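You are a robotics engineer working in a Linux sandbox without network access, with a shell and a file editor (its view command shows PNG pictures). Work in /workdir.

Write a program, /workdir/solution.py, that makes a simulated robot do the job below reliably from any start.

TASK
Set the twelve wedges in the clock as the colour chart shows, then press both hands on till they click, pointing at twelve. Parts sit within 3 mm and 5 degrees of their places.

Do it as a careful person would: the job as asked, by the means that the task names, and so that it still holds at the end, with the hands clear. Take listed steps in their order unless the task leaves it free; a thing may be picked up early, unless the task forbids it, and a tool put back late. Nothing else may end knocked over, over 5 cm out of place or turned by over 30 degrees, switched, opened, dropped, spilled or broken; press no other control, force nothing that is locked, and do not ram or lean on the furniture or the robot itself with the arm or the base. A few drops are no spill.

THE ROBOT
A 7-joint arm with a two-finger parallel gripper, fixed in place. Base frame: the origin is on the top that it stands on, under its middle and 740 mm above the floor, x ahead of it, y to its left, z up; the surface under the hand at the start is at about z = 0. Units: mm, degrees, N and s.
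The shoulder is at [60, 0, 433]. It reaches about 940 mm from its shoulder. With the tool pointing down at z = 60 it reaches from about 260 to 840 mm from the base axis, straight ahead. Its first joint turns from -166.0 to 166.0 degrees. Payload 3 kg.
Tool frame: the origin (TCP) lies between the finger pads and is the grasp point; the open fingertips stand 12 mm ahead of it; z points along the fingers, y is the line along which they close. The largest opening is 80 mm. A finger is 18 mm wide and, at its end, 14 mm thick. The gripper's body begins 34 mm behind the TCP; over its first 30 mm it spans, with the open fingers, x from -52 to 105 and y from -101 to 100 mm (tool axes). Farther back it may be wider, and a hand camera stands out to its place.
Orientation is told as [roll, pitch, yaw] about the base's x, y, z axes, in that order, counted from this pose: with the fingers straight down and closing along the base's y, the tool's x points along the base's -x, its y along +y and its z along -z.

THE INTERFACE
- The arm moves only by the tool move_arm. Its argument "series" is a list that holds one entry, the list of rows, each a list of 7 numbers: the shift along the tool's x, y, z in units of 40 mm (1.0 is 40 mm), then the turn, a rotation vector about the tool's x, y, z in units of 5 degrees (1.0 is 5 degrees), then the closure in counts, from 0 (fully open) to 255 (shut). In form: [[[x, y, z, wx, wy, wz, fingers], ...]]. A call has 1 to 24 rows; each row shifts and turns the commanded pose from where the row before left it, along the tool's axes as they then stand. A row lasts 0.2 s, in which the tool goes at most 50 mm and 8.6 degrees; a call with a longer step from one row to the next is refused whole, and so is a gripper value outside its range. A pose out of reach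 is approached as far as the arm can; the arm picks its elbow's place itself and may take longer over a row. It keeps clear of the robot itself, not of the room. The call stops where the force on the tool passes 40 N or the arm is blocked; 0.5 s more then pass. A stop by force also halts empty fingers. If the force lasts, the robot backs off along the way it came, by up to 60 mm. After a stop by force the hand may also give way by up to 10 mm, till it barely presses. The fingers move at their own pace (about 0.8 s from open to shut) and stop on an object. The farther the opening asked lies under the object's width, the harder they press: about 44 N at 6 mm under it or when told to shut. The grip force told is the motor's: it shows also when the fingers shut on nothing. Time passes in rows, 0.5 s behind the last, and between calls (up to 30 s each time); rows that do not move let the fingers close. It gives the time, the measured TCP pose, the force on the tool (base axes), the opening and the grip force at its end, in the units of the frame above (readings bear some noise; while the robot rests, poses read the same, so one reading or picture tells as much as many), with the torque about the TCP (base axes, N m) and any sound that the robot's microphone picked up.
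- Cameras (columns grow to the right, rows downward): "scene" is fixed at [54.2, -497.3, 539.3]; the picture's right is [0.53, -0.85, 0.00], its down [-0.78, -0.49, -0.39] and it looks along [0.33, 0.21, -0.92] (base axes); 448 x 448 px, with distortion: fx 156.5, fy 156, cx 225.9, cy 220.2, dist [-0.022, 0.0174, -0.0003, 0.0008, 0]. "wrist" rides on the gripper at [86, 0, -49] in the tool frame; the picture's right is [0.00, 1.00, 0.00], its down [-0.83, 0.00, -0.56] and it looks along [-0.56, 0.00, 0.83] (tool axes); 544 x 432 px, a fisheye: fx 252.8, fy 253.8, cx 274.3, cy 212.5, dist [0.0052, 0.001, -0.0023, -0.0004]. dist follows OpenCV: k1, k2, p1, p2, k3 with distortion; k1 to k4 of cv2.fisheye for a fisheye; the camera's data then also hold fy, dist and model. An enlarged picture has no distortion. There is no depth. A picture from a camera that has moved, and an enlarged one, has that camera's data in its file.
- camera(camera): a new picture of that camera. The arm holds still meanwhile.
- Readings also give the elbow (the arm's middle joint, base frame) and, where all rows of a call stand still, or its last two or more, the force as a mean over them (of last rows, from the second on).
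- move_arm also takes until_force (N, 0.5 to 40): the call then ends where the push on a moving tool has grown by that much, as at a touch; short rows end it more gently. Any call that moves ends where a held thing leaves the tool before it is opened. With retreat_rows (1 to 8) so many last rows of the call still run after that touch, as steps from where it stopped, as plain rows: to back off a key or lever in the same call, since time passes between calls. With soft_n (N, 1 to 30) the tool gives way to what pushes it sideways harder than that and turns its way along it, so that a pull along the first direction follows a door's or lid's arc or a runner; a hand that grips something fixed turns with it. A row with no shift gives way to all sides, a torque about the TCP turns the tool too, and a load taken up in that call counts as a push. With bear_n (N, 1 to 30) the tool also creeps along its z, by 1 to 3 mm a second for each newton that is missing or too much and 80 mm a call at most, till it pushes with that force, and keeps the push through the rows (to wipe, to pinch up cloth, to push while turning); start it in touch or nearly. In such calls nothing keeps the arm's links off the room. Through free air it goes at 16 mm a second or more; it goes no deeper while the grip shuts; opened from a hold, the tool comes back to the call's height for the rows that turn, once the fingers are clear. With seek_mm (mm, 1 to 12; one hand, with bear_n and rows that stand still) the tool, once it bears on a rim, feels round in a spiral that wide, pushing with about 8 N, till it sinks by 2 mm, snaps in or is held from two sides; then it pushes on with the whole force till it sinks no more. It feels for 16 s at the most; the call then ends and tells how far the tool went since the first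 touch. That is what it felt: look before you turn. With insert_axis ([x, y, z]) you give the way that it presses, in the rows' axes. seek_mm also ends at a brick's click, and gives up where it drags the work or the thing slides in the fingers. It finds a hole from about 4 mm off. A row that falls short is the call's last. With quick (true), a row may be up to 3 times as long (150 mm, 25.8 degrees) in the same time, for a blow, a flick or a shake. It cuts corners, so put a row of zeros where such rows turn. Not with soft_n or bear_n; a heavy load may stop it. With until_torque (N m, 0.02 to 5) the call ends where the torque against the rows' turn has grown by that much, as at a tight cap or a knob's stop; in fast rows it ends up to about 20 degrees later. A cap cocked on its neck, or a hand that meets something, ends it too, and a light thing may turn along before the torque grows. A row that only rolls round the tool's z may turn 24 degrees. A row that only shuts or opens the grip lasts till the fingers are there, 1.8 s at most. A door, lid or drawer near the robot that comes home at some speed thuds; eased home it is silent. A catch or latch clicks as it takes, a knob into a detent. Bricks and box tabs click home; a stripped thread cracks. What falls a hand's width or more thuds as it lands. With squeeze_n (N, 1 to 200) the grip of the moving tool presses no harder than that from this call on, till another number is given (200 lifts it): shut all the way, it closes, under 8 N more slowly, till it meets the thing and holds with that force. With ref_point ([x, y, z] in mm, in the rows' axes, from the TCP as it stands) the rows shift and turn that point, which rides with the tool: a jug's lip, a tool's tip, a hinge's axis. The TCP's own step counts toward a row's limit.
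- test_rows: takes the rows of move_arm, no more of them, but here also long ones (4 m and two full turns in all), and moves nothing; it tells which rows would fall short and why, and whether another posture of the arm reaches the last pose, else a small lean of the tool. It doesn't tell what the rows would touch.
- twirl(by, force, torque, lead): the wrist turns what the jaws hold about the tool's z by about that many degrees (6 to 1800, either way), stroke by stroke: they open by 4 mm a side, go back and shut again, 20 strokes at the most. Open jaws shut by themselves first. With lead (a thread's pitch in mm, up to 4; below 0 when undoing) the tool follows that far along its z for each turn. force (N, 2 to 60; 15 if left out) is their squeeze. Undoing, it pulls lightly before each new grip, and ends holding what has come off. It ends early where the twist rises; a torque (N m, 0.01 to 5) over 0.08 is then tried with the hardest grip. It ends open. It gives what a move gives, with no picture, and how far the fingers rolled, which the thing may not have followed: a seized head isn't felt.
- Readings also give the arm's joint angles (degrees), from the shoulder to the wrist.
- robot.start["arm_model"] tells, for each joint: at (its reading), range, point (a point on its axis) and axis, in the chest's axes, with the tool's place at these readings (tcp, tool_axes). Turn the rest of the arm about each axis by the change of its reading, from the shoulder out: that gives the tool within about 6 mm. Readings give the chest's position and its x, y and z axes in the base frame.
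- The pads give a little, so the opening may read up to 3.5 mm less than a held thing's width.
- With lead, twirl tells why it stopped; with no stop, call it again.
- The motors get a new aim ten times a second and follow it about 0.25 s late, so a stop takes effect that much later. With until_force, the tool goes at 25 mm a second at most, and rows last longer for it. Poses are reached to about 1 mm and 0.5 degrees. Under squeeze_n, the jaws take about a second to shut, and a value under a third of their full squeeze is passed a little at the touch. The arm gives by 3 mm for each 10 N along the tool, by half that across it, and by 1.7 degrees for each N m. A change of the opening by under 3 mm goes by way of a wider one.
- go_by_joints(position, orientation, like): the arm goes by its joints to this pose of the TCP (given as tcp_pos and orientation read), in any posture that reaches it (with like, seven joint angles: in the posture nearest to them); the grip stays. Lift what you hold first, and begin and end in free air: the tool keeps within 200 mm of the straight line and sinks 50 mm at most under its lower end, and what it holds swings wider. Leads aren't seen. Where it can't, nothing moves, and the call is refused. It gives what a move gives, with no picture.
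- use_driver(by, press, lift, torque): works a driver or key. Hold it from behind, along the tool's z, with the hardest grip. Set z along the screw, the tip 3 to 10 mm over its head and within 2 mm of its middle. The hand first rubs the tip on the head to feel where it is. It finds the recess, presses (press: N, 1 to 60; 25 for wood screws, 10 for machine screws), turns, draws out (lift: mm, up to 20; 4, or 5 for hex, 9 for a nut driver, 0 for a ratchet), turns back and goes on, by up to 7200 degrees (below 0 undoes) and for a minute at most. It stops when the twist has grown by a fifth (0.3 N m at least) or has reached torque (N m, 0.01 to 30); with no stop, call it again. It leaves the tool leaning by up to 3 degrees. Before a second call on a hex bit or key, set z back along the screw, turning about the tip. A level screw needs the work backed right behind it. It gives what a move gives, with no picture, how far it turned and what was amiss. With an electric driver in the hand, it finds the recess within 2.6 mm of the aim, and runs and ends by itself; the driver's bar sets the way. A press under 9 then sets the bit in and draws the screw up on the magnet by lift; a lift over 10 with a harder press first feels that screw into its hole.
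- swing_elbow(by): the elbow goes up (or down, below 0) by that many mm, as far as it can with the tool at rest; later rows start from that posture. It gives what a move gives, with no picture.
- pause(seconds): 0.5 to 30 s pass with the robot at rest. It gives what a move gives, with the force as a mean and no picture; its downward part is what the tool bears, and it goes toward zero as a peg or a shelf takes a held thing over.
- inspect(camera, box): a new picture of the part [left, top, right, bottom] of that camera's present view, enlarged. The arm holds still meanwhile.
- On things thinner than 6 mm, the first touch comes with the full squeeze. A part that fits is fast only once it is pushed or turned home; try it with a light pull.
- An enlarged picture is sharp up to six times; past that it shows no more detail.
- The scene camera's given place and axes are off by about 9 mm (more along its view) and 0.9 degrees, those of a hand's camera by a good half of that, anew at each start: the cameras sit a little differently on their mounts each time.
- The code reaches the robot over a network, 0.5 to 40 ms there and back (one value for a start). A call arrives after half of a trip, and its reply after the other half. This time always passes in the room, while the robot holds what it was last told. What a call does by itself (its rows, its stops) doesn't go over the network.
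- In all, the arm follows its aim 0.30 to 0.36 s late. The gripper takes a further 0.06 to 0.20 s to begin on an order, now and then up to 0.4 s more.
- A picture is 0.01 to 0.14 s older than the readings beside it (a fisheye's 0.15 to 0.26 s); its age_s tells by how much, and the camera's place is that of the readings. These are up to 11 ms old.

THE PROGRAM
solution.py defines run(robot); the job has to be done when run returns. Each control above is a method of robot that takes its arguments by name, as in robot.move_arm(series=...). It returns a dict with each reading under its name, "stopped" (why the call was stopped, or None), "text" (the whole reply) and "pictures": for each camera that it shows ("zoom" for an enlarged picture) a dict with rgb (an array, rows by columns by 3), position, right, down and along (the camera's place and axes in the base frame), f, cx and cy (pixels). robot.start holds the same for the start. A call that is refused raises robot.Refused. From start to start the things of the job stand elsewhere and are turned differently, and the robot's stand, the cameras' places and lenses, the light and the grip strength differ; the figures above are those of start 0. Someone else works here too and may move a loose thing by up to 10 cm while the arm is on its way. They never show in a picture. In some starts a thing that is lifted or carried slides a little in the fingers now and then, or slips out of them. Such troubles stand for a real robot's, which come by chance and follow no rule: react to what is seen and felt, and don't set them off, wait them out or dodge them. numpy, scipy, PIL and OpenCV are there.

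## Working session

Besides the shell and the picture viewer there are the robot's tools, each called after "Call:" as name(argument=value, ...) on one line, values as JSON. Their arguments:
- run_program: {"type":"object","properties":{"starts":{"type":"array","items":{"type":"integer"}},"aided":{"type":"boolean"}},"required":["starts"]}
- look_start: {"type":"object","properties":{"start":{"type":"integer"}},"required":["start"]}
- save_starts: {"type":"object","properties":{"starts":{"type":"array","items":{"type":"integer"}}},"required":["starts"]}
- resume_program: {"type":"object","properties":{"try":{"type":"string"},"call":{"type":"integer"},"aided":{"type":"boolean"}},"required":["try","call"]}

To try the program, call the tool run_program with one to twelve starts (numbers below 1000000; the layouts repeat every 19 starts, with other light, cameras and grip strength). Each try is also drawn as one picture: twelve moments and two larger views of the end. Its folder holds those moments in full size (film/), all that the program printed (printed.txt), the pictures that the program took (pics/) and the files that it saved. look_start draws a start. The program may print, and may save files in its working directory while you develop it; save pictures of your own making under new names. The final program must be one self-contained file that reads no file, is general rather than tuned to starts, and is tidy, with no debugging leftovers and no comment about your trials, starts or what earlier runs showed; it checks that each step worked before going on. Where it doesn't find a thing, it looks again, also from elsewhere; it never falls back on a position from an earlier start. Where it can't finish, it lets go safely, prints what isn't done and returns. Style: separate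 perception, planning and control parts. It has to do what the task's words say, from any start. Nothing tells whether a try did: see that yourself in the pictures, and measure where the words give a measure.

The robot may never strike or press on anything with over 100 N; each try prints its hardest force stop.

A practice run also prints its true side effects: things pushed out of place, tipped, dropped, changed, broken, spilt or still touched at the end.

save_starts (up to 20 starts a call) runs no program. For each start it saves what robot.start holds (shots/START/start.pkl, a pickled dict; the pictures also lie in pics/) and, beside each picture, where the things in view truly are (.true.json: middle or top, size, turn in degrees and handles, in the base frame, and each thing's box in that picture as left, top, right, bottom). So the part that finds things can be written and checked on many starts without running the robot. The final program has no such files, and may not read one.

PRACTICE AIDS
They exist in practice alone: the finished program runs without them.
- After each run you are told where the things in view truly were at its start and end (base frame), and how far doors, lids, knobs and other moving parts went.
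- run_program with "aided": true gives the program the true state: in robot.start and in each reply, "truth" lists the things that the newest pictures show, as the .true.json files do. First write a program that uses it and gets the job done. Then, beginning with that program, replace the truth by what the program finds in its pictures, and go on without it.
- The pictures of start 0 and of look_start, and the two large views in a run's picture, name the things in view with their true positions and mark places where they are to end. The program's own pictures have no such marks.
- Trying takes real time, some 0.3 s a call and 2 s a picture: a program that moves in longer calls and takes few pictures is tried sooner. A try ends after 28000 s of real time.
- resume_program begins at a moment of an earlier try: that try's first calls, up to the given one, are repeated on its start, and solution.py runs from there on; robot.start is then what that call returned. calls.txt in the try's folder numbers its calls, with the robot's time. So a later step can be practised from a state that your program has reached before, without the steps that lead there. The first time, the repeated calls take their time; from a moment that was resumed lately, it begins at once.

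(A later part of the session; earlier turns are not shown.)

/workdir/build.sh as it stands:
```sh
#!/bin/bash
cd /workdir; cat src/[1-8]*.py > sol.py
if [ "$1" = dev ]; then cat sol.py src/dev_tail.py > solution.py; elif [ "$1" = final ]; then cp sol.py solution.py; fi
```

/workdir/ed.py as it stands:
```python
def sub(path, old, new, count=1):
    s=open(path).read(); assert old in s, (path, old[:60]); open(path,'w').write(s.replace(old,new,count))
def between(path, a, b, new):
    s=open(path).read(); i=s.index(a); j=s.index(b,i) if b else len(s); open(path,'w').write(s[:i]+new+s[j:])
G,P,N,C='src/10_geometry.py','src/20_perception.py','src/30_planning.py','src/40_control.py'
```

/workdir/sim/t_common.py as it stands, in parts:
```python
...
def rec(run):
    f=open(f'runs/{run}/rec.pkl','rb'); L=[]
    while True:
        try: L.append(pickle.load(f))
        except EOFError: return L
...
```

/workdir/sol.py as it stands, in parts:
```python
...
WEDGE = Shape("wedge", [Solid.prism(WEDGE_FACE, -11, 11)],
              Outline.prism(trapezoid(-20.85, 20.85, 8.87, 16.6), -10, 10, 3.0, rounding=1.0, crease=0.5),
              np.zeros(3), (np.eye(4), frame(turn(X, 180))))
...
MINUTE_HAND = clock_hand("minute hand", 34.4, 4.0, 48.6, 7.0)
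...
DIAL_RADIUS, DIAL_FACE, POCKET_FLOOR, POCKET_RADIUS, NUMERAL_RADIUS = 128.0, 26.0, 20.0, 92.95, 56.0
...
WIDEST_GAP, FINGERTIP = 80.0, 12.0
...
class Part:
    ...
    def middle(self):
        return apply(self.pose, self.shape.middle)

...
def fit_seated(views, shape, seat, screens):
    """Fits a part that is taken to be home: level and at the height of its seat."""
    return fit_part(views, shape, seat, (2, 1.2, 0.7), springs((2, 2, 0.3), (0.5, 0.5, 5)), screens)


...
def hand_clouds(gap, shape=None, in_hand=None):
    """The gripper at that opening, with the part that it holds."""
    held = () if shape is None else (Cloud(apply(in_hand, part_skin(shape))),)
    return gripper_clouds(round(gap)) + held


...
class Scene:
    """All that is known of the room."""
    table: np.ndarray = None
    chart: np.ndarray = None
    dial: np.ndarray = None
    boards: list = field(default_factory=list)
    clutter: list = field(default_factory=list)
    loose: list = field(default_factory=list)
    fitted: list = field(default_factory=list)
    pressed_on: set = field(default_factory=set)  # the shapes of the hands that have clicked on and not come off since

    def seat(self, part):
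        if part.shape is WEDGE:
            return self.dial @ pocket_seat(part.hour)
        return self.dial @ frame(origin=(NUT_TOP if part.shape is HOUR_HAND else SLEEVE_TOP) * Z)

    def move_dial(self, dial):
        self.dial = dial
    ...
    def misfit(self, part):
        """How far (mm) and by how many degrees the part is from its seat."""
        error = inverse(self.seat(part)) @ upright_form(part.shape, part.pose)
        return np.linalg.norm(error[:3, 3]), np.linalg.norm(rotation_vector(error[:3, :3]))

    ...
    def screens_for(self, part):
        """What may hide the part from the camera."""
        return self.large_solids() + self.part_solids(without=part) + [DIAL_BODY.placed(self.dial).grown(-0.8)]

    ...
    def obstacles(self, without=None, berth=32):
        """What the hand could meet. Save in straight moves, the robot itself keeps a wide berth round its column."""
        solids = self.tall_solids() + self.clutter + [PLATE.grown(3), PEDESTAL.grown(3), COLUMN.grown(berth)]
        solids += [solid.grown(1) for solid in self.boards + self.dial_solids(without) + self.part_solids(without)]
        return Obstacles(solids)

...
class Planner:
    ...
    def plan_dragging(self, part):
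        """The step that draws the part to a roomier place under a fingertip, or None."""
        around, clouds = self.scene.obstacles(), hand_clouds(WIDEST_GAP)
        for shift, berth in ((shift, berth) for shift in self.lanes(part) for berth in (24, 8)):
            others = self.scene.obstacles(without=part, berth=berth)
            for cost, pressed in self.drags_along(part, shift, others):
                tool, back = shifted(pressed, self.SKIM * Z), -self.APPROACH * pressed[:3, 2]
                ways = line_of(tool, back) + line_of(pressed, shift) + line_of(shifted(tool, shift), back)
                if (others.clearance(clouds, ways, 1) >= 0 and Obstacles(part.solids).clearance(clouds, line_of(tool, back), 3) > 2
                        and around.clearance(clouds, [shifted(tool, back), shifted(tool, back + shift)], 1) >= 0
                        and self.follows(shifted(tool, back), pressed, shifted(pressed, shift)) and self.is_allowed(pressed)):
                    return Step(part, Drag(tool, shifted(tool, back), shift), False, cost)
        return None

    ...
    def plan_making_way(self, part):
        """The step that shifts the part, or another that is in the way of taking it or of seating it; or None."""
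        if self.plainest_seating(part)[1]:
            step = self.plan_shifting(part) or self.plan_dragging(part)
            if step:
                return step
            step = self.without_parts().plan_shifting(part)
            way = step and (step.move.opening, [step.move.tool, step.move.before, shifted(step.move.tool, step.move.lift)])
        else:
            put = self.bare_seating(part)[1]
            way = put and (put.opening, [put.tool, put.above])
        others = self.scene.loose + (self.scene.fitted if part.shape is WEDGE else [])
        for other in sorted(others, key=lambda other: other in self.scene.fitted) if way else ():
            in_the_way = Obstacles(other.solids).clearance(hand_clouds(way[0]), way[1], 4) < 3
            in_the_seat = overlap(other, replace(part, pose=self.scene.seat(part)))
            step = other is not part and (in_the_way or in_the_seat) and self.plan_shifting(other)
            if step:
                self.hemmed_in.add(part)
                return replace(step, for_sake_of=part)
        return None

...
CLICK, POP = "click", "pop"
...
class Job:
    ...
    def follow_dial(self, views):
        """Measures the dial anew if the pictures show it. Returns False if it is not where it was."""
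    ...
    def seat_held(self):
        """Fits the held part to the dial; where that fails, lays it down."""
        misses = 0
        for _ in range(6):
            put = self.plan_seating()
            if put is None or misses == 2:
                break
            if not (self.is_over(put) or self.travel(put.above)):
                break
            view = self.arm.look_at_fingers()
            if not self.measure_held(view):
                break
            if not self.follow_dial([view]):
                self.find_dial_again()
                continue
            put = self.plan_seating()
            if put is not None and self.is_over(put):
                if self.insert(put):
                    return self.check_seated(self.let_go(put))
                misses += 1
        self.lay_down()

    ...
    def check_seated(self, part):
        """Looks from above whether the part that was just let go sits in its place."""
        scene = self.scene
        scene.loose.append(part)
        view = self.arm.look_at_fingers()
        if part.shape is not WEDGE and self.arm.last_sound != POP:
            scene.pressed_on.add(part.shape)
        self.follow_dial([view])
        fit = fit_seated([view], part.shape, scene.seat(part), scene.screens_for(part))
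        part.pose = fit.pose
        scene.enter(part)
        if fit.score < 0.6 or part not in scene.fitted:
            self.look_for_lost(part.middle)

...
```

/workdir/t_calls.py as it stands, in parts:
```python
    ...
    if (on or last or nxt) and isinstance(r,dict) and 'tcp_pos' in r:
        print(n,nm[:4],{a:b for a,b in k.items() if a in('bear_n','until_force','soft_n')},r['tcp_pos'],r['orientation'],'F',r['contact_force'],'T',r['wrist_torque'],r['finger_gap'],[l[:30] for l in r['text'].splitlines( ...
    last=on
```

View /workdir/v/a.png

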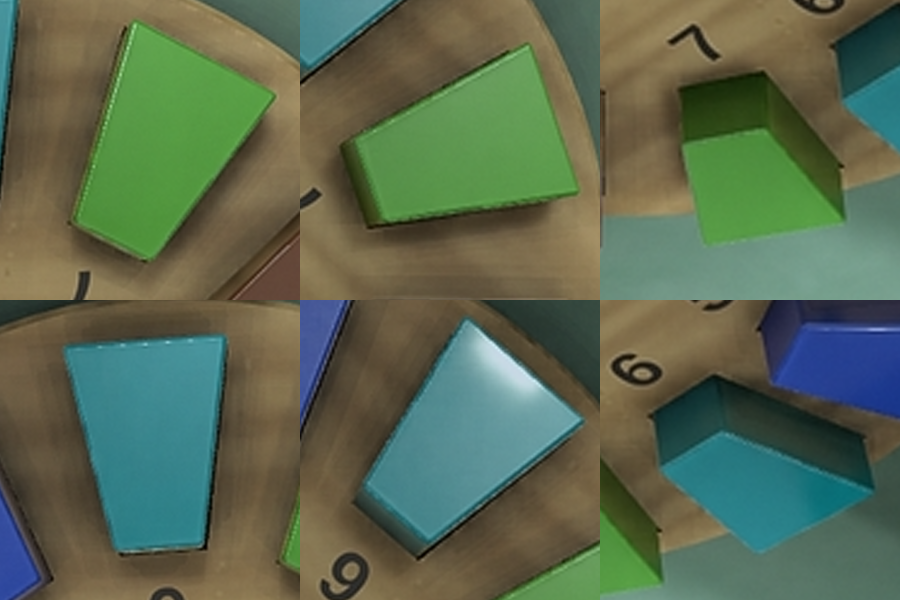

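```bash
cd /workdir && cat > e18.py <<'E'
from ed import *
sub(C,'''        if part.shape is not WEDGE and self.arm.last_sound != POP:
            scene.pressed_on.add(part.shape)
        self.follow_dial([view])
        fit = fit_seated([view], part.shape, scene.seat(part), scene.screens_for(part))
        part.pose = fit.pose
''','''        self.follow_dial([view])
        fit = fit_seated([view], part.shape, scene.seat(part), scene.screens_for(part))
        part.pose = fit.pose
        is_straight = scene.misfit(part)[1] < 3 or self.rounds[part.name] > self.ROUNDS_PER_PART / 2
        if part.shape is not WEDGE and self.arm.last_sound != POP and is_straight:
            scene.pressed_on.add(part.shape)
''')
sub(C,'''"""Looks from above whether the part that was just let go sits in its place."""''','''"""Looks from above whether the part just let go sits in its place. A hand that is loose or askew is taken again."""''')
sub(N,"# the shapes of the hands that have clicked on and not come off since","# the shapes of the hands that have clicked on straight and stayed on")
sub(N,'''        around, clouds = self.scene.obstacles(), hand_clouds(WIDEST_GAP)
        for shift, berth''','''        if np.linalg.norm(part.middle[:2] - self.scene.dial[:2, 3]) < DIAL_RADIUS - 20 and part.middle[2] > POCKET_FLOOR:
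            return None
        around, clouds = self.scene.obstacles(), hand_clouds(WIDEST_GAP)
        for shift, berth''')
sub(N,'''"""The step that draws the part to a roomier place under a fingertip, or None."""''','''"""The step that draws a part that lies off the dial to a roomier place under a fingertip, or None."""''')
sub(N,'''        others = self.scene.loose + (self.scene.fitted if part.shape is WEDGE else [])
''','''        others = self.scene.loose + [other for other in self.scene.fitted if part.shape is WEDGE or other.shape is MINUTE_HAND]
''')
E
python e18.py && ./build.sh dev && cat dev.json && rm -rf src_035 && cp -r src src_035
```

```text
{}
```

Call:
run_program(starts=[78,87,88,89,90,91,92,93,94,95,96,99], aided=true)

```text
start 78: the program ran to its end; ended at 1039 s after 625 calls; force stops 0; side effects: none; picture: runs/035_start78/film.png
truly, at the start (base frame, mm): clock dial middle [325.0, -15.0, 25.0], turned -90.0 degrees; yellow wedge middle [187.0, -293.0, 18.0], turned 59.0 degrees; orange wedge middle [210.0, 211.0, 19.0], turned -91.0 degrees; red wedge middle [372.0, -460.0, 11.0], turned 152.0 degrees; pink wedge middle [296.0, 271.0, 19.0], turned -99.0 degrees; purple wedge middle [248.0, 376.0, 19.0], turned -155.0 degrees; blue wedge middle [309.0, -219.0, 19.0], turned -89.0 degrees; teal wedge middle [314.0, 166.0, 19.0], turned 25.0 degrees; green wedge middle [130.0, -213.0, 11.0], turned 38.0 degrees; brown wedge middle [216.0, 279.0, 19.0], turned -103.0 degrees; black wedge middle [313.0, -287.0, 19.0], turned -79.0 degrees; grey wedge middle [316.0, 362.0, 19.0], turned 64.0 degrees; white wedge middle [108.0, -448.0, 11.0], turned -134.0 degrees; hour hand middle [436.0, 307.0, 14.0], turned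 -51.0 degrees; minute hand middle [394.0, -244.0, 15.0], turned 88.0 degrees; wedge board middle [318.0, -287.0, 4.0], turned -87.0 degrees
truly, at the end (base frame, mm): clock dial middle [324.0, -15.0, 25.0], turned -89.0 degrees; yellow wedge middle [407.0, -14.0, 31.0], turned -89.0 degrees; orange wedge middle [396.0, -60.0, 31.0], turned -120.0 degrees; red wedge middle [362.0, -95.0, 31.0], turned -149.0 degrees; pink wedge middle [315.0, -108.0, 31.0], turned -179.0 degrees; purple wedge middle [269.0, -96.0, 31.0], turned 151.0 degrees; blue wedge middle [234.0, -63.0, 31.0], turned 120.0 degrees; teal wedge middle [221.0, -16.0, 31.0], turned 90.0 degrees; green wedge middle [233.0, 31.0, 31.0], turned 61.0 degrees; brown wedge middle [267.0, 65.0, 31.0], turned 31.0 degrees; black wedge middle [313.0, 78.0, 31.0], turned 1.0 degrees; grey wedge middle [360.0, 66.0, 31.0], turned -29.0 degrees; white wedge middle [395.0, 32.0, 31.0], turned -59.0 degrees; hour hand middle [328.0, -14.0, 35.0], turned -88.0 degrees; minute hand middle [335.0, -15.0, 49.0], turned -89.0 degrees; wedge board middle [318.0, -287.0, 4.0], turned -87.0 degrees
Done: all parts sit within 0.5 mm and 1.2 degrees of their places, both hands pressed on.
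calls 625 sim 1039 real 1036 cpu 133

start 87: the program ran to its end; ended at 931 s after 590 calls; force stops 0; side effects: none; picture: runs/035_start87/film.png
truly, at the start (base frame, mm): clock dial middle [499.0, -81.0, 25.0], turned -41.0 degrees; yellow wedge middle [575.0, -396.0, 11.0], turned -5.0 degrees; orange wedge middle [306.0, 19.0, 19.0], turned -40.0 degrees; red wedge middle [794.0, -387.0, 11.0], turned 46.0 degrees; pink wedge middle [315.0, 124.0, 19.0], turned -48.0 degrees; purple wedge middle [173.0, 152.0, 16.0], turned -118.0 degrees; blue wedge middle [689.0, -167.0, 18.0], turned 51.0 degrees; teal wedge middle [359.0, 57.0, 19.0], turned 125.0 degrees; green wedge middle [547.0, -322.0, 11.0], turned 41.0 degrees; brown wedge middle [258.0, 67.0, 19.0], turned -52.0 degrees; black wedge middle [757.0, -216.0, 19.0], turned -172.0 degrees; grey wedge middle [295.0, 204.0, 19.0], turned 18.0 degrees; white wedge middle [489.0, -428.0, 11.0], turned 42.0 degrees; hour hand middle [425.0, 217.0, 11.0], turned -72.0 degrees; minute hand middle [861.0, -210.0, 15.0], turned -32.0 degrees
truly, at the end (base frame, mm): clock dial middle [498.0, -79.0, 25.0], turned -40.0 degrees; yellow wedge middle [552.0, -16.0, 31.0], turned -40.0 degrees; orange wedge middle [579.0, -56.0, 31.0], turned -70.0 degrees; red wedge middle [582.0, -103.0, 31.0], turned -101.0 degrees; pink wedge middle [562.0, -147.0, 31.0], turned -130.0 degrees; purple wedge middle [522.0, -174.0, 31.0], turned -160.0 degrees; blue wedge middle [475.0, -178.0, 31.0], turned 169.0 degrees; teal wedge middle [431.0, -158.0, 31.0], turned 140.0 degrees; green wedge middle [404.0, -119.0, 31.0], turned 110.0 degrees; brown wedge middle [400.0, -70.0, 31.0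], turned 80.0 degrees; black wedge middle [420.0, -26.0, 31.0], turned 50.0 degrees; grey wedge middle [460.0, 1.0, 31.0], turned 20.0 degrees; white wedge middle [508.0, 5.0, 31.0], turned -11.0 degrees; hour hand middle [500.0, -77.0, 35.0], turned -42.0 degrees; minute hand middle [504.0, -71.0, 49.0], turned -40.0 degrees; wedge board middle [750.0, -257.0, 4.0], turned -56.0 degrees
The wedge 6 slipped out of the fingers.
Done: all parts sit within 0.5 mm and 2.1 degrees of their places, both hands pressed on.
calls 590 sim 931 real 1006 cpu 112

start 88: the program ran to its end; ended at 825 s after 475 calls; force stops 0; side effects: none; picture: runs/035_start88/film.png
truly, at the start (base frame, mm): clock dial middle [270.0, 182.0, 25.0], turned 86.0 degrees; yellow wedge middle [172.0, -143.0, 16.0], turned -58.0 degrees; orange wedge middle [225.0, 400.0, 19.0], turned 105.0 degrees; red wedge middle [341.0, -260.0, 11.0], turned -11.0 degrees; pink wedge middle [308.0, 514.0, 19.0], turned -15.0 degrees; purple wedge middle [236.0, 591.0, 19.0], turned -20.0 degrees; blue wedge middle [310.0, -18.0, 19.0], turned -93.0 degrees; teal wedge middle [301.0, 410.0, 19.0], turned -102.0 degrees; green wedge middle [178.0, -36.0, 16.0], turned -83.0 degrees; brown wedge middle [232.0, 523.0, 19.0], turned 131.0 degrees; black wedge middle [293.0, -100.0, 19.0], turned 70.0 degrees; grey wedge middle [309.0, 599.0, 17.0], turned 24.0 degrees; white wedge middle [150.0, -246.0, 11.0], turned 49.0 degrees; hour hand middle [423.0, 429.0, 14.0], turned -36.0 degrees; minute hand middle [383.0, -115.0, 15.0], turned -52.0 degrees; wedge board middle [314.0, -86.0, 4.0], turned -91.0 degrees
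truly, at the end (base frame, mm): clock dial middle [269.0, 182.0, 25.0], turned 86.0 degrees; yellow wedge middle [186.0, 189.0, 31.0], turned 86.0 degrees; orange wedge middle [202.0, 233.0, 31.0], turned 55.0 degrees; red wedge middle [239.0, 265.0, 31.0], turned 25.0 degrees; pink wedge middle [287.0, 274.0, 31.0], turned -4.0 degrees; purple wedge middle [332.0, 258.0, 31.0], turned -34.0 degrees; blue wedge middle [363.0, 221.0, 31.0], turned -64.0 degrees; teal wedge middle [372.0, 175.0, 31.0], turned -95.0 degrees; green wedge middle [356.0, 128.0, 31.0], turned -125.0 degrees; brown wedge middle [320.0, 97.0, 31.0], turned -155.0 degrees; black wedge middle [273.0, 88.0, 31.0], turned 175.0 degrees; grey wedge middle [227.0, 104.0, 31.0], turned 145.0 degrees; white wedge middle [196.0, 141.0, 31.0], turned 115.0 degrees; hour hand middle [266.0, 182.0, 35.0], turned 85.0 degrees; minute hand middle [259.0, 183.0, 49.0], turned 86.0 degrees; wedge board middle [314.0, -86.0, 4.0], turned -91.0 degrees
Done: all parts sit within 0.7 mm and 0.6 degrees of their places, both hands pressed on.
calls 475 sim 825 real 911 cpu 135

start 89: the program ran to its end; ended at 766 s after 431 calls; force stops 0; side effects: none; picture: runs/035_start89/film.png
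truly, at the start (base frame, mm): clock dial middle [265.0, -210.0, 25.0], turned 89.0 degrees; yellow wedge middle [321.0, -564.0, 19.0], turned 97.0 degrees; orange wedge middle [255.0, -1.0, 19.0], turned -2.0 degrees; red wedge middle [374.0, -656.0, 11.0], turned -62.0 degrees; pink wedge middle [330.0, 61.0, 19.0], turned 78.0 degrees; purple wedge middle [370.0, 258.0, 11.0], turned -172.0 degrees; blue wedge middle [339.0, -380.0, 16.0], turned -112.0 degrees; teal wedge middle [353.0, -13.0, 19.0], turned 90.0 degrees; green wedge middle [247.0, -425.0, 19.0], turned -98.0 degrees; brown wedge middle [251.0, 102.0, 19.0], turned -17.0 degrees; black wedge middle [356.0, -478.0, 19.0], turned 139.0 degrees; grey wedge middle [385.0, 195.0, 11.0], turned 97.0 degrees; white wedge middle [123.0, -589.0, 11.0], turned -145.0 degrees; hour hand middle [409.0, 118.0, 14.0], turned 16.0 degrees; minute hand middle [425.0, -562.0, 15.0], turned -178.0 degrees; colour chart middle [566.0, 53.0, 133.0], turned -89.0 degrees
truly, at the end (base frame, mm): clock dial middle [265.0, -210.0, 25.0], turned 89.0 degrees; yellow wedge middle [183.0, -208.0, 31.0], turned 88.0 degrees; orange wedge middle [196.0, -161.0, 31.0], turned 59.0 degrees; red wedge middle [230.0, -129.0, 31.0], turned 29.0 degrees; pink wedge middle [278.0, -118.0, 31.0], turned -1.0 degrees; purple wedge middle [324.0, -131.0, 31.0], turned -32.0 degrees; blue wedge middle [357.0, -166.0, 31.0], turned -61.0 degrees; teal wedge middle [368.0, -212.0, 31.0], turned -92.0 degrees; green wedge middle [355.0, -258.0, 31.0], turned -121.0 degrees; brown wedge middle [320.0, -292.0, 31.0], turned -152.0 degrees; black wedge middle [273.0, -303.0, 31.0], turned 178.0 degrees; grey wedge middle [226.0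, -290.0, 31.0], turned 149.0 degrees; white wedge middle [193.0, -255.0, 31.0], turned 119.0 degrees; hour hand middle [262.0, -210.0, 35.0], turned 89.0 degrees; minute hand middle [255.0, -210.0, 49.0], turned 88.0 degrees; wedge board middle [317.0, 66.0, 4.0], turned -89.0 degrees
Done: all parts sit within 0.8 mm and 0.8 degrees of their places, both hands pressed on.
calls 431 sim 766 real 884 cpu 136

start 90: the program ran to its end; ended at 1390 s after 844 calls; force stops 0; side effects: none; picture: runs/035_start90/film.png
truly, at the start (base frame, mm): clock dial middle [306.0, 179.0, 25.0], turned -94.0 degrees; yellow wedge middle [169.0, -116.0, 14.0], turned -174.0 degrees; orange wedge middle [230.0, 397.0, 19.0], turned -85.0 degrees; red wedge middle [426.0, -252.0, 11.0], turned 138.0 degrees; pink wedge middle [310.0, 465.0, 19.0], turned -93.0 degrees; purple wedge middle [226.0, 619.0, 11.0], turned -118.0 degrees; blue wedge middle [301.0, -2.0, 19.0], turned 9.0 degrees; teal wedge middle [364.0, 349.0, 15.0], turned 80.0 degrees; green wedge middle [167.0, -20.0, 14.0], turned -87.0 degrees; brown wedge middle [230.0, 465.0, 19.0], turned -97.0 degrees; black wedge middle [321.0, -105.0, 19.0], turned 42.0 degrees; grey wedge middle [289.0, 597.0, 11.0], turned 4.0 degrees; white wedge middle [83.0, -228.0, 11.0], turned -15.0 degrees; hour hand middle [418.0, 494.0, 14.0], turned 177.0 degrees; minute hand middle [397.0, -166.0, 15.0], turned 130.0 degrees; colour chart middle [575.0, 383.0, 133.0], turned -91.0 degrees
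truly, at the end (base frame, mm): clock dial middle [304.0, 178.0, 25.0], turned -94.0 degrees; yellow wedge middle [388.0, 173.0, 31.0], turned -94.0 degrees; orange wedge middle [372.0, 127.0, 31.0], turned -124.0 degrees; red wedge middle [336.0, 96.0, 31.0], turned -154.0 degrees; pink wedge middle [289.0, 85.0, 31.0], turned 176.0 degrees; purple wedge middle [243.0, 101.0, 31.0], turned 146.0 degrees; blue wedge middle [211.0, 137.0, 31.0], turned 116.0 degrees; teal wedge middle [202.0, 185.0, 31.0], turned 87.0 degrees; green wedge middle [217.0, 230.0, 31.0], turned -124.0 degrees; brown wedge middle [253.0, 261.0, 31.0], turned 26.0 degrees; black wedge middle [301.0, 272.0, 31.0], turned -4.0 degrees; grey wedge middle [346.0, 256.0, 31.0], turned -34.0 degrees; white wedge middle [378.0, 220.0, 31.0], turned -64.0 degrees; hour hand middle [308.0, 178.0, 35.0], turned -93.0 degrees; minute hand middle [315.0, 177.0, 49.0], turned -94.0 degrees; wedge board middle [315.0, -95.0, 4.0], turned -90.0 degrees
Done: all parts sit within 0.7 mm and 0.6 degrees of their places, both hands pressed on.
calls 844 sim 1390 real 1293 cpu 194

start 91: the program ran to its end; ended at 687 s after 411 calls; force stops 0; side effects: none; picture: runs/035_start91/film.png
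truly, at the start (base frame, mm): clock dial middle [320.0, 189.0, 25.0], turned -93.0 degrees; yellow wedge middle [216.0, -110.0, 19.0], turned 3.0 degrees; orange wedge middle [230.0, 431.0, 19.0], turned 95.0 degrees; red wedge middle [424.0, -264.0, 11.0], turned -143.0 degrees; pink wedge middle [290.0, 518.0, 19.0], turned -119.0 degrees; purple wedge middle [137.0, 620.0, 11.0], turned -171.0 degrees; blue wedge middle [282.0, -45.0, 19.0], turned -92.0 degrees; teal wedge middle [339.0, 407.0, 19.0], turned 68.0 degrees; green wedge middle [219.0, -7.0, 19.0], turned 138.0 degrees; brown wedge middle [211.0, 509.0, 19.0], turned 62.0 degrees; black wedge middle [288.0, -149.0, 19.0], turned 135.0 degrees; grey wedge middle [358.0, 538.0, 19.0], turned -21.0 degrees; white wedge middle [184.0, -202.0, 19.0], turned -131.0 degrees; hour hand middle [418.0, 501.0, 14.0], turned 165.0 degrees; minute hand middle [386.0, -105.0, 15.0], turned 142.0 degrees; colour chart middle [583.0, 390.0, 133.0], turned -89.0 degrees
truly, at the end (base frame, mm): clock dial middle [319.0, 188.0, 25.0], turned -93.0 degrees; yellow wedge middle [402.0, 184.0, 31.0], turned -93.0 degrees; orange wedge middle [387.0, 139.0, 31.0], turned -124.0 degrees; red wedge middle [352.0, 106.0, 31.0], turned -153.0 degrees; pink wedge middle [304.0, 96.0, 31.0], turned 177.0 degrees; purple wedge middle [258.0, 110.0, 31.0], turned 147.0 degrees; blue wedge middle [226.0, 146.0, 31.0], turned 117.0 degrees; teal wedge middle [216.0, 194.0, 31.0], turned 87.0 degrees; green wedge middle [231.0, 239.0, 31.0], turned 57.0 degrees; brown wedge middle [266.0, 272.0, 31.0], turned 27.0 degrees; black wedge middle [313.0, 282.0, 31.0], turned -3.0 degrees; grey wedge middle [359.0, 267.0, 31.0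], turned -33.0 degrees; white wedge middle [392.0, 232.0, 31.0], turned -62.0 degrees; hour hand middle [323.0, 188.0, 35.0], turned -93.0 degrees; minute hand middle [329.0, 188.0, 49.0], turned -93.0 degrees; wedge board middle [304.0, 475.0, 4.0], turned -87.0 degrees
Done: all parts sit within 0.6 mm and 0.8 degrees of their places, both hands pressed on.
calls 411 sim 687 real 739 cpu 90

start 92: the program ran to its end; ended at 738 s after 428 calls; force stops 0; side effects: none; picture: runs/035_start92/film.png
truly, at the start (base frame, mm): clock dial middle [324.0, 192.0, 25.0], turned -90.0 degrees; yellow wedge middle [207.0, -139.0, 19.0], turned -61.0 degrees; orange wedge middle [209.0, 392.0, 19.0], turned -90.0 degrees; red wedge middle [308.0, -220.0, 15.0], turned 27.0 degrees; pink wedge middle [294.0, 453.0, 19.0], turned -98.0 degrees; purple wedge middle [220.0, 528.0, 19.0], turned -102.0 degrees; blue wedge middle [349.0, 1.0, 19.0], turned -109.0 degrees; teal wedge middle [289.0, 386.0, 19.0], turned -96.0 degrees; green wedge middle [190.0, 3.0, 19.0], turned -151.0 degrees; brown wedge middle [215.0, 460.0, 19.0], turned -102.0 degrees; black wedge middle [310.0, -95.0, 19.0], turned -82.0 degrees; grey wedge middle [255.0, 645.0, 11.0], turned -141.0 degrees; white wedge middle [226.0, -246.0, 11.0], turned -100.0 degrees; hour hand middle [346.0, 394.0, 14.0], turned 166.0 degrees; minute hand middle [533.0, -120.0, 7.0], turned -127.0 degrees; wedge board middle [315.0, -95.0, 4.0], turned -90.0 degrees
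truly, at the end (base frame, mm): clock dial middle [324.0, 192.0, 25.0], turned -90.0 degrees; yellow wedge middle [407.0, 192.0, 31.0], turned -90.0 degrees; orange wedge middle [394.0, 145.0, 31.0], turned -120.0 degrees; red wedge middle [361.0, 111.0, 31.0], turned -150.0 degrees; pink wedge middle [314.0, 98.0, 31.0], turned 179.0 degrees; purple wedge middle [267.0, 111.0, 31.0], turned 150.0 degrees; blue wedge middle [233.0, 145.0, 31.0], turned 120.0 degrees; teal wedge middle [221.0, 192.0, 31.0], turned 90.0 degrees; green wedge middle [234.0, 238.0, 31.0], turned 60.0 degrees; brown wedge middle [268.0, 272.0, 31.0], turned 29.0 degrees; black wedge middle [314.0, 285.0, 31.0], turned 0.0 degrees; grey wedge middle [361.0, 272.0, 31.0], turned -30.0 degrees; white wedge middle [395.0, 238.0, 31.0], turned -60.0 degrees; hour hand middle [328.0, 192.0, 35.0], turned -89.0 degrees; minute hand middle [334.0, 192.0, 49.0], turned -90.0 degrees; wedge board middle [315.0, -95.0, 4.0], turned -90.0 degrees
Done: all parts sit within 0.7 mm and 1.4 degrees of their places, both hands pressed on.
calls 428 sim 738 real 783 cpu 97

start 93: the program ran to its end; ended at 720 s after 435 calls; force stops 0; side effects: none; picture: runs/035_start93/film.png
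truly, at the start (base frame, mm): clock dial middle [297.0, -422.0, 25.0], turned -99.0 degrees; yellow wedge middle [241.0, -701.0, 19.0], turned -91.0 degrees; orange wedge middle [254.0, -201.0, 19.0], turned -117.0 degrees; red wedge middle [325.0, -798.0, 19.0], turned 11.0 degrees; pink wedge middle [307.0, -134.0, 19.0], turned -93.0 degrees; purple wedge middle [270.0, 31.0, 11.0], turned -64.0 degrees; blue wedge middle [328.0, -643.0, 19.0], turned -98.0 degrees; teal wedge middle [357.0, -213.0, 19.0], turned -156.0 degrees; green wedge middle [137.0, -636.0, 11.0], turned 71.0 degrees; brown wedge middle [227.0, -135.0, 19.0], turned -97.0 degrees; black wedge middle [336.0, -708.0, 19.0], turned 2.0 degrees; grey wedge middle [345.0, -14.0, 16.0], turned -128.0 degrees; white wedge middle [131.0, -714.0, 11.0], turned 65.0 degrees; hour hand middle [411.0, -106.0, 14.0], turned -7.0 degrees; minute hand middle [422.0, -714.0, 15.0], turned -111.0 degrees
truly, at the end (base frame, mm): clock dial middle [297.0, -421.0, 25.0], turned -99.0 degrees; yellow wedge middle [379.0, -434.0, 31.0], turned -99.0 degrees; orange wedge middle [359.0, -478.0, 31.0], turned -129.0 degrees; red wedge middle [321.0, -507.0, 31.0], turned -159.0 degrees; pink wedge middle [272.0, -512.0, 31.0], turned 171.0 degrees; purple wedge middle [228.0, -492.0, 31.0], turned 141.0 degrees; blue wedge middle [200.0, -453.0, 31.0], turned 111.0 degrees; teal wedge middle [195.0, -405.0, 31.0], turned 81.0 degrees; green wedge middle [215.0, -362.0, 31.0], turned 51.0 degrees; brown wedge middle [253.0, -333.0, 31.0], turned 21.0 degrees; black wedge middle [302.0, -328.0, 31.0], turned -9.0 degrees; grey wedge middle [345.0, -347.0, 31.0], turned -39.0 degrees; white wedge middle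 [374.0, -387.0, 31.0], turned -69.0 degrees; hour hand middle [300.0, -422.0, 35.0], turned -99.0 degrees; minute hand middle [307.0, -423.0, 49.0], turned -99.0 degrees; colour chart middle [584.0, -263.0, 133.0], turned -93.0 degrees
The hour hand slipped out of the fingers.
Done: all parts sit within 0.6 mm and 1.0 degrees of their places, both hands pressed on.
calls 435 sim 720 real 777 cpu 90

start 94: the program ran to its end; ended at 832 s after 477 calls; force stops 0; side effects: none; picture: runs/035_start94/film.png
truly, at the start (base frame, mm): clock dial middle [313.0, 174.0, 25.0], turned -90.0 degrees; yellow wedge middle [178.0, -80.0, 16.0], turned -66.0 degrees; orange wedge middle [225.0, 396.0, 19.0], turned -83.0 degrees; red wedge middle [334.0, -243.0, 11.0], turned -12.0 degrees; pink wedge middle [303.0, 427.0, 19.0], turned -158.0 degrees; purple wedge middle [255.0, 614.0, 11.0], turned 83.0 degrees; blue wedge middle [382.0, -16.0, 19.0], turned 162.0 degrees; teal wedge middle [317.0, 355.0, 18.0], turned 164.0 degrees; green wedge middle [247.0, -27.0, 19.0], turned -22.0 degrees; brown wedge middle [225.0, 509.0, 19.0], turned 7.0 degrees; black wedge middle [315.0, -128.0, 19.0], turned 151.0 degrees; grey wedge middle [355.0, 601.0, 11.0], turned 163.0 degrees; white wedge middle [220.0, -242.0, 11.0], turned -99.0 degrees; minute hand middle [405.0, -112.0, 15.0], turned -22.0 degrees; wedge board middle [315.0, -95.0, 4.0], turned -90.0 degrees
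truly, at the end (base frame, mm): clock dial middle [312.0, 172.0, 25.0], turned -90.0 degrees; yellow wedge middle [395.0, 172.0, 31.0], turned -90.0 degrees; orange wedge middle [384.0, 126.0, 31.0], turned -120.0 degrees; red wedge middle [350.0, 91.0, 31.0], turned -150.0 degrees; pink wedge middle [303.0, 78.0, 31.0], turned -180.0 degrees; purple wedge middle [257.0, 90.0, 31.0], turned 150.0 degrees; blue wedge middle [222.0, 124.0, 31.0], turned 120.0 degrees; teal wedge middle [210.0, 171.0, 31.0], turned 91.0 degrees; green wedge middle [222.0, 217.0, 31.0], turned 60.0 degrees; brown wedge middle [256.0, 252.0, 31.0], turned 30.0 degrees; black wedge middle [302.0, 264.0, 31.0], turned 1.0 degrees; grey wedge middle [349.0, 252.0, 31.0], turned -30.0 degrees; white wedge middle [382.0, 219.0, 31.0], turned -60.0 degrees; hour hand middle [316.0, 172.0, 35.0], turned -89.0 degrees; minute hand middle [323.0, 172.0, 49.0], turned -89.0 degrees; wedge board middle [315.0, -95.0, 4.0], turned -90.0 degrees
The wedge 2 slipped out of the fingers.
Done: all parts sit within 0.7 mm and 0.9 degrees of their places, both hands pressed on.
calls 477 sim 832 real 893 cpu 114

start 95: the program ran to its end; ended at 774 s after 465 calls; force stops 0; side effects: none; picture: runs/035_start95/film.png
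truly, at the start (base frame, mm): clock dial middle [310.0, -214.0, 25.0], turned -96.0 degrees; yellow wedge middle [179.0, -529.0, 16.0], turned -5.0 degrees; orange wedge middle [266.0, -15.0, 19.0], turned 151.0 degrees; red wedge middle [328.0, -636.0, 11.0], turned 90.0 degrees; pink wedge middle [317.0, 77.0, 19.0], turned -86.0 degrees; purple wedge middle [234.0, 191.0, 15.0], turned 173.0 degrees; blue wedge middle [310.0, -427.0, 19.0], turned -92.0 degrees; teal wedge middle [368.0, 3.0, 19.0], turned 126.0 degrees; green wedge middle [145.0, -429.0, 11.0], turned 147.0 degrees; brown wedge middle [246.0, 96.0, 19.0], turned 128.0 degrees; black wedge middle [299.0, -502.0, 19.0], turned -32.0 degrees; grey wedge middle [308.0, 144.0, 19.0], turned -80.0 degrees; white wedge middle [100.0, -612.0, 11.0], turned -99.0 degrees; hour hand middle [371.0, 123.0, 14.0], turned 125.0 degrees; minute hand middle [373.0, -559.0, 15.0], turned -151.0 degrees; colour chart middle [595.0, -74.0, 133.0], turned -88.0 degrees
truly, at the end (base frame, mm): clock dial middle [310.0, -213.0, 25.0], turned -96.0 degrees; yellow wedge middle [393.0, -222.0, 31.0], turned -97.0 degrees; orange wedge middle [375.0, -267.0, 31.0], turned -126.0 degrees; red wedge middle [337.0, -297.0, 31.0], turned -156.0 degrees; pink wedge middle [290.0, -305.0, 31.0], turned 174.0 degrees; purple wedge middle [245.0, -287.0, 31.0], turned 144.0 degrees; blue wedge middle [215.0, -250.0, 31.0], turned 114.0 degrees; teal wedge middle [208.0, -202.0, 31.0], turned 83.0 degrees; green wedge middle [225.0, -157.0, 31.0], turned 54.0 degrees; brown wedge middle [262.0, -127.0, 31.0], turned 24.0 degrees; black wedge middle [310.0, -119.0, 31.0], turned -6.0 degrees; grey wedge middle [355.0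, -137.0, 31.0], turned -37.0 degrees; white wedge middle [385.0, -174.0, 31.0], turned -66.0 degrees; hour hand middle [314.0, -214.0, 35.0], turned -97.0 degrees; minute hand middle [320.0, -214.0, 49.0], turned -97.0 degrees; colour chart middle [595.0, -74.0, 133.0], turned -88.0 degrees
Done: all parts sit within 0.8 mm and 1.1 degrees of their places, both hands pressed on.
calls 465 sim 774 real 805 cpu 98

start 96: the program ran to its end; ended at 838 s after 497 calls; force stops 0; side effects: none; picture: runs/035_start96/film.png
truly, at the start (base frame, mm): clock dial middle [246.0, 299.0, 25.0], turned 0.0 degrees; yellow wedge middle [205.0, 0.0, 19.0], turned 174.0 degrees; orange wedge middle [230.0, 497.0, 19.0], turned -85.0 degrees; red wedge middle [340.0, -92.0, 19.0], turned -18.0 degrees; pink wedge middle [317.0, 556.0, 19.0], turned -34.0 degrees; purple wedge middle [252.0, 750.0, 11.0], turned -118.0 degrees; blue wedge middle [309.0, 110.0, 19.0], turned 147.0 degrees; teal wedge middle [310.0, 497.0, 19.0], turned -91.0 degrees; green wedge middle [213.0, 97.0, 19.0], turned 35.0 degrees; brown wedge middle [230.0, 599.0, 19.0], turned 40.0 degrees; black wedge middle [310.0, 5.0, 19.0], turned -82.0 degrees; grey wedge middle [344.0, 702.0, 11.0], turned 118.0 degrees; white wedge middle [233.0, -174.0, 11.0], turned 72.0 degrees; hour hand middle [422.0, 615.0, 14.0], turned 154.0 degrees; minute hand middle [450.0, -6.0, 15.0], turned -108.0 degrees; colour chart middle [580.0, 582.0, 133.0], turned -94.0 degrees
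truly, at the end (base frame, mm): clock dial middle [245.0, 299.0, 25.0], turned 0.0 degrees; yellow wedge middle [246.0, 382.0, 31.0], turned 0.0 degrees; orange wedge middle [292.0, 370.0, 31.0], turned -30.0 degrees; red wedge middle [326.0, 336.0, 31.0], turned -61.0 degrees; pink wedge middle [338.0, 289.0, 31.0], turned -91.0 degrees; purple wedge middle [325.0, 242.0, 31.0], turned -120.0 degrees; blue wedge middle [291.0, 209.0, 31.0], turned -151.0 degrees; teal wedge middle [244.0, 197.0, 31.0], turned 179.0 degrees; green wedge middle [198.0, 209.0, 31.0], turned 149.0 degrees; brown wedge middle [163.0, 244.0, 31.0], turned 120.0 degrees; black wedge middle [152.0, 290.0, 31.0], turned 89.0 degrees; grey wedge middle [165.0, 336.0, 31.0], turned 60.0 degrees; white wedge middle [199.0, 370.0, 31.0], turned 30.0 degrees; hour hand middle [245.0, 303.0, 35.0], turned -2.0 degrees; minute hand middle [245.0, 310.0, 49.0], turned 0.0 degrees; wedge board middle [315.0, 565.0, 4.0], turned -90.0 degrees
Done: all parts sit within 0.8 mm and 1.4 degrees of their places, both hands pressed on.
calls 497 sim 838 real 895 cpu 116

start 99: the program ran to its end; ended at 930 s after 452 calls; force stops 0; side effects: none; picture: runs/035_start99/film.png
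truly, at the start (base frame, mm): clock dial middle [292.0, 276.0, 25.0], turned -80.0 degrees; yellow wedge middle [243.0, 3.0, 19.0], turned -85.0 degrees; orange wedge middle [230.0, 508.0, 19.0], turned -86.0 degrees; red wedge middle [353.0, -84.0, 19.0], turned 8.0 degrees; pink wedge middle [346.0, 578.0, 19.0], turned 171.0 degrees; purple wedge middle [246.0, 674.0, 19.0], turned 87.0 degrees; blue wedge middle [376.0, 65.0, 19.0], turned 123.0 degrees; teal wedge middle [323.0, 481.0, 19.0], turned -18.0 degrees; green wedge middle [196.0, 65.0, 17.0], turned -62.0 degrees; brown wedge middle [231.0, 576.0, 19.0], turned -98.0 degrees; black wedge middle [327.0, -11.0, 19.0], turned -56.0 degrees; grey wedge middle [415.0, 621.0, 19.0], turned -20.0 degrees; white wedge middle [344.0, -156.0, 11.0], turned 105.0 degrees; hour hand middle [444.0, 540.0, 13.0], turned 90.0 degrees; minute hand middle [589.0, 7.0, 7.0], turned 151.0 degrees; colour chart middle [590.0, 503.0, 133.0], turned -88.0 degrees
truly, at the end (base frame, mm): clock dial middle [201.0, 296.0, 25.0], turned -80.0 degrees; yellow wedge middle [282.0, 311.0, 31.0], turned -79.0 degrees; orange wedge middle [278.0, 263.0, 31.0], turned -109.0 degrees; red wedge middle [251.0, 224.0, 31.0], turned -140.0 degrees; pink wedge middle [207.0, 203.0, 31.0], turned -170.0 degrees; purple wedge middle [246.0, 674.0, 19.0], turned 87.0 degrees; blue wedge middle [503.0, 121.0, 11.0], turned -77.0 degrees; teal wedge middle [99.0, 278.0, 31.0], turned 100.0 degrees; green wedge middle [103.0, 326.0, 31.0], turned 71.0 degrees; brown wedge middle [131.0, 365.0, 31.0], turned 40.0 degrees; black wedge middle [174.0, 387.0, 31.0], turned 10.0 degrees; grey wedge middle [222.0, 382.0, 31.0], turned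 -20.0 degrees; white wedge middle [262.0, 355.0, 31.0], turned -50.0 degrees; hour hand middle [444.0, 540.0, 13.0], turned 90.0 degrees; minute hand middle [589.0, 7.0, 7.0], turned 151.0 degrees; wedge board middle [328.0, 4.0, 4.0], turned -89.0 degrees
Not done: wedge 4, wedge 5, hour hand, minute hand not in place.
calls 452 sim 930 real 1052 cpu 254
```

```bash
cd /workdir; python tv.py 035_start99 | cut -c1-170 | awk 'NR>3' | head -60; python - <<'E'
from t_common import *
L=rec('035_start99'); last=None
for n,(nm,k,r) in enumerate(L):
    if isinstance(r,dict):
        for t in r.get('truth',[]):
            if 'dial' in t['name']:
                if last is not None and np.linalg.norm(np.subtract(t['centre'],last))>4: print(n,nm,last,t['centre'],r.get('tcp_pos'),r.get('contact_force'))
                last=t['centre']
E
(python t_replay.py 035_start99 > v/rp.log 2>&1 &)
```

```text
50 >examine [372. 62.] 110 0 <found wed.79 wed.75 wed.70 wed.90
59 >examine [435. 585.5] 111.72 0 <found wed.75 wed.70 wed.85 hou.79
68 >examine [594. 23.] 110 0 <found hou.79 wed.75 wed.70 min.89
79 >examine [457.4 540. 8.] 110 -25 <found wed.75 wed.70 hou.79
89 >examine [230.5 507.3 19.] 110 -25 <found hou.79 wed.70 wed.79
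98 >examine [196.2 63.9 17.1] 110 -25
108 <fit_dial Fit(0.79,170) d[-2.23 -1.63 -0. 0.29] <found wed.79 hou.79 wed.73
108 >examine [230.5 507.4 19.] 110 -25 <found hou.79 wed.73
117 >examine [457. 540. 7.9] 110 -25 <found wed.73 hou.76
126 >examine [195.7 63.3 16.7] 110 -25 <found hou.76 wed.75
138 wedge 5 (w31 open51 lean0 at[376. 65. 30.]) c45
147 !REFUSED go_by_joints it found no way there; nothing moved
151 <fit_held Fit(0.66,40) d[-0.01 -0.01 -1.75 0.19 0. -0.13]
151 <fit_dial Fit(0.07,104) d[-1.08 -2.74 -0. -1.18]
151 <fit_dial Fit(0.08,105) d[-1.98 -3.61 0. -1.84]
151 >find_dial_again
158 >lay_down
160 <fit_held Fit(0.74,40) d[-0. 0.01 0.36 0.07 0.01 -0.08]
164 >examine [499.3 120.2 13.3] 190 <found hou.76 wed.75
173 >examine [457.1 539.9 8.3] 110 -25 <found wed.75
183 >examine [196. 63.4 17.] 110 -25
193 <fit_dial Fit(0.74,171) d[-1.29 -0.32 -0. 0.06] <found wed.74
195 wedge 7 (w36 open56 lean30 at[208. 73. 33.]) c84
199 <fit_resting Fit(0.68,41) d[0.63 0.09 -0.11 -0.06 0.49 -0.31] z16.7
206 <fit_held Fit(0.88,39) d[0. -0.04 -1.9 0.01 0. -0.34]
209 <lower_into err[0.02 0.01 4.46] rot[0.09 0.09 -0.13] lean45
213 <feel_for_opening True OK
217 wedge 1 (w44 open64 lean0 at[230. 507. 30.]) c5
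231 <lower_into err[0.37 0.2 6.52] rot[0.1 0.25 -0.13] lean0
240 <feel_for_opening True OK
245 wedge 2 (w44 open64 lean0 at[354. -84. 30.]) c4
255 <fit_held Fit(0.76,36) d[0.01 0.01 -0.16 -0. -0.01 0.] OK
264 wedge 3 (w44 open64 lean0 at[346. 578. 30.]) c13
276 <fit_held Fit(0.77,38) d[0. 0.02 -0.29 -0. 0.05 0.]
279 <lower_into err[-1.24 -0.84 6.09] rot[-0.1 -0.15 0.13] lean0
282 <feel_for_opening True OK
287 wedge 6 (w44 open64 lean0 at[323. 481. 30.]) c7
299 <fit_held Fit(0.82,38) d[-0.02 -0.01 -0.96 0. 0.07 -0.] OK
307 wedge 8 (w44 open64 lean0 at[231. 575. 30.]) c9
318 <fit_held Fit(0.82,38) d[-0.02 0.02 -0.86 -0. 0.11 0.] OK
326 wedge 9 (w44 open64 lean0 at[327. -12. 30.]) c18
334 !REFUSED go_by_joints it found no way there; nothing moved
335 !REFUSED go_by_joints it found no way there; nothing moved OK
347 wedge 10 (w44 open64 lean0 at[416. 620. 30.]) c12
360 <lower_into err[-0.47 1.03 5.63] rot[-0. -0.17 0.18] lean0
364 <feel_for_opening True OK
368 wedge 11 (w44 open64 lean0 at[345. -157. 22.]) c12
381 <lower_into err[-0.34 1.13 6.23] rot[0.31 -0.2 0.25] lean1
391 <feel_for_opening True
396 <fit_dial Fit(0.80,51) d[-0.05 0.33 0. 0.01] OK
396 wedge 12 (w35 open55 lean15 at[253. 3. 30.]) c71 OK
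416 >examine [189.4 294. -0.] 150 <found 
425 >examine [191.1 294.3 -0.] 150 <found 
434 >examine [191.2 294.2 -0.] 150 <found 
443 >examine [191. 294.3 -0.] 150 <found 
452 end
139 go_by_joints [292.0, 276.0, 25.0] [207.0, 295.0, 25.0] [376.3, 64.9, 85.1] [-0.1, 0.1, 1.2]
140 pause [207.0, 295.0, 25.0] [201.0, 296.0, 25.0] [376.2, 64.7, 85.1] [1.0, 0.5, -0.2]
```

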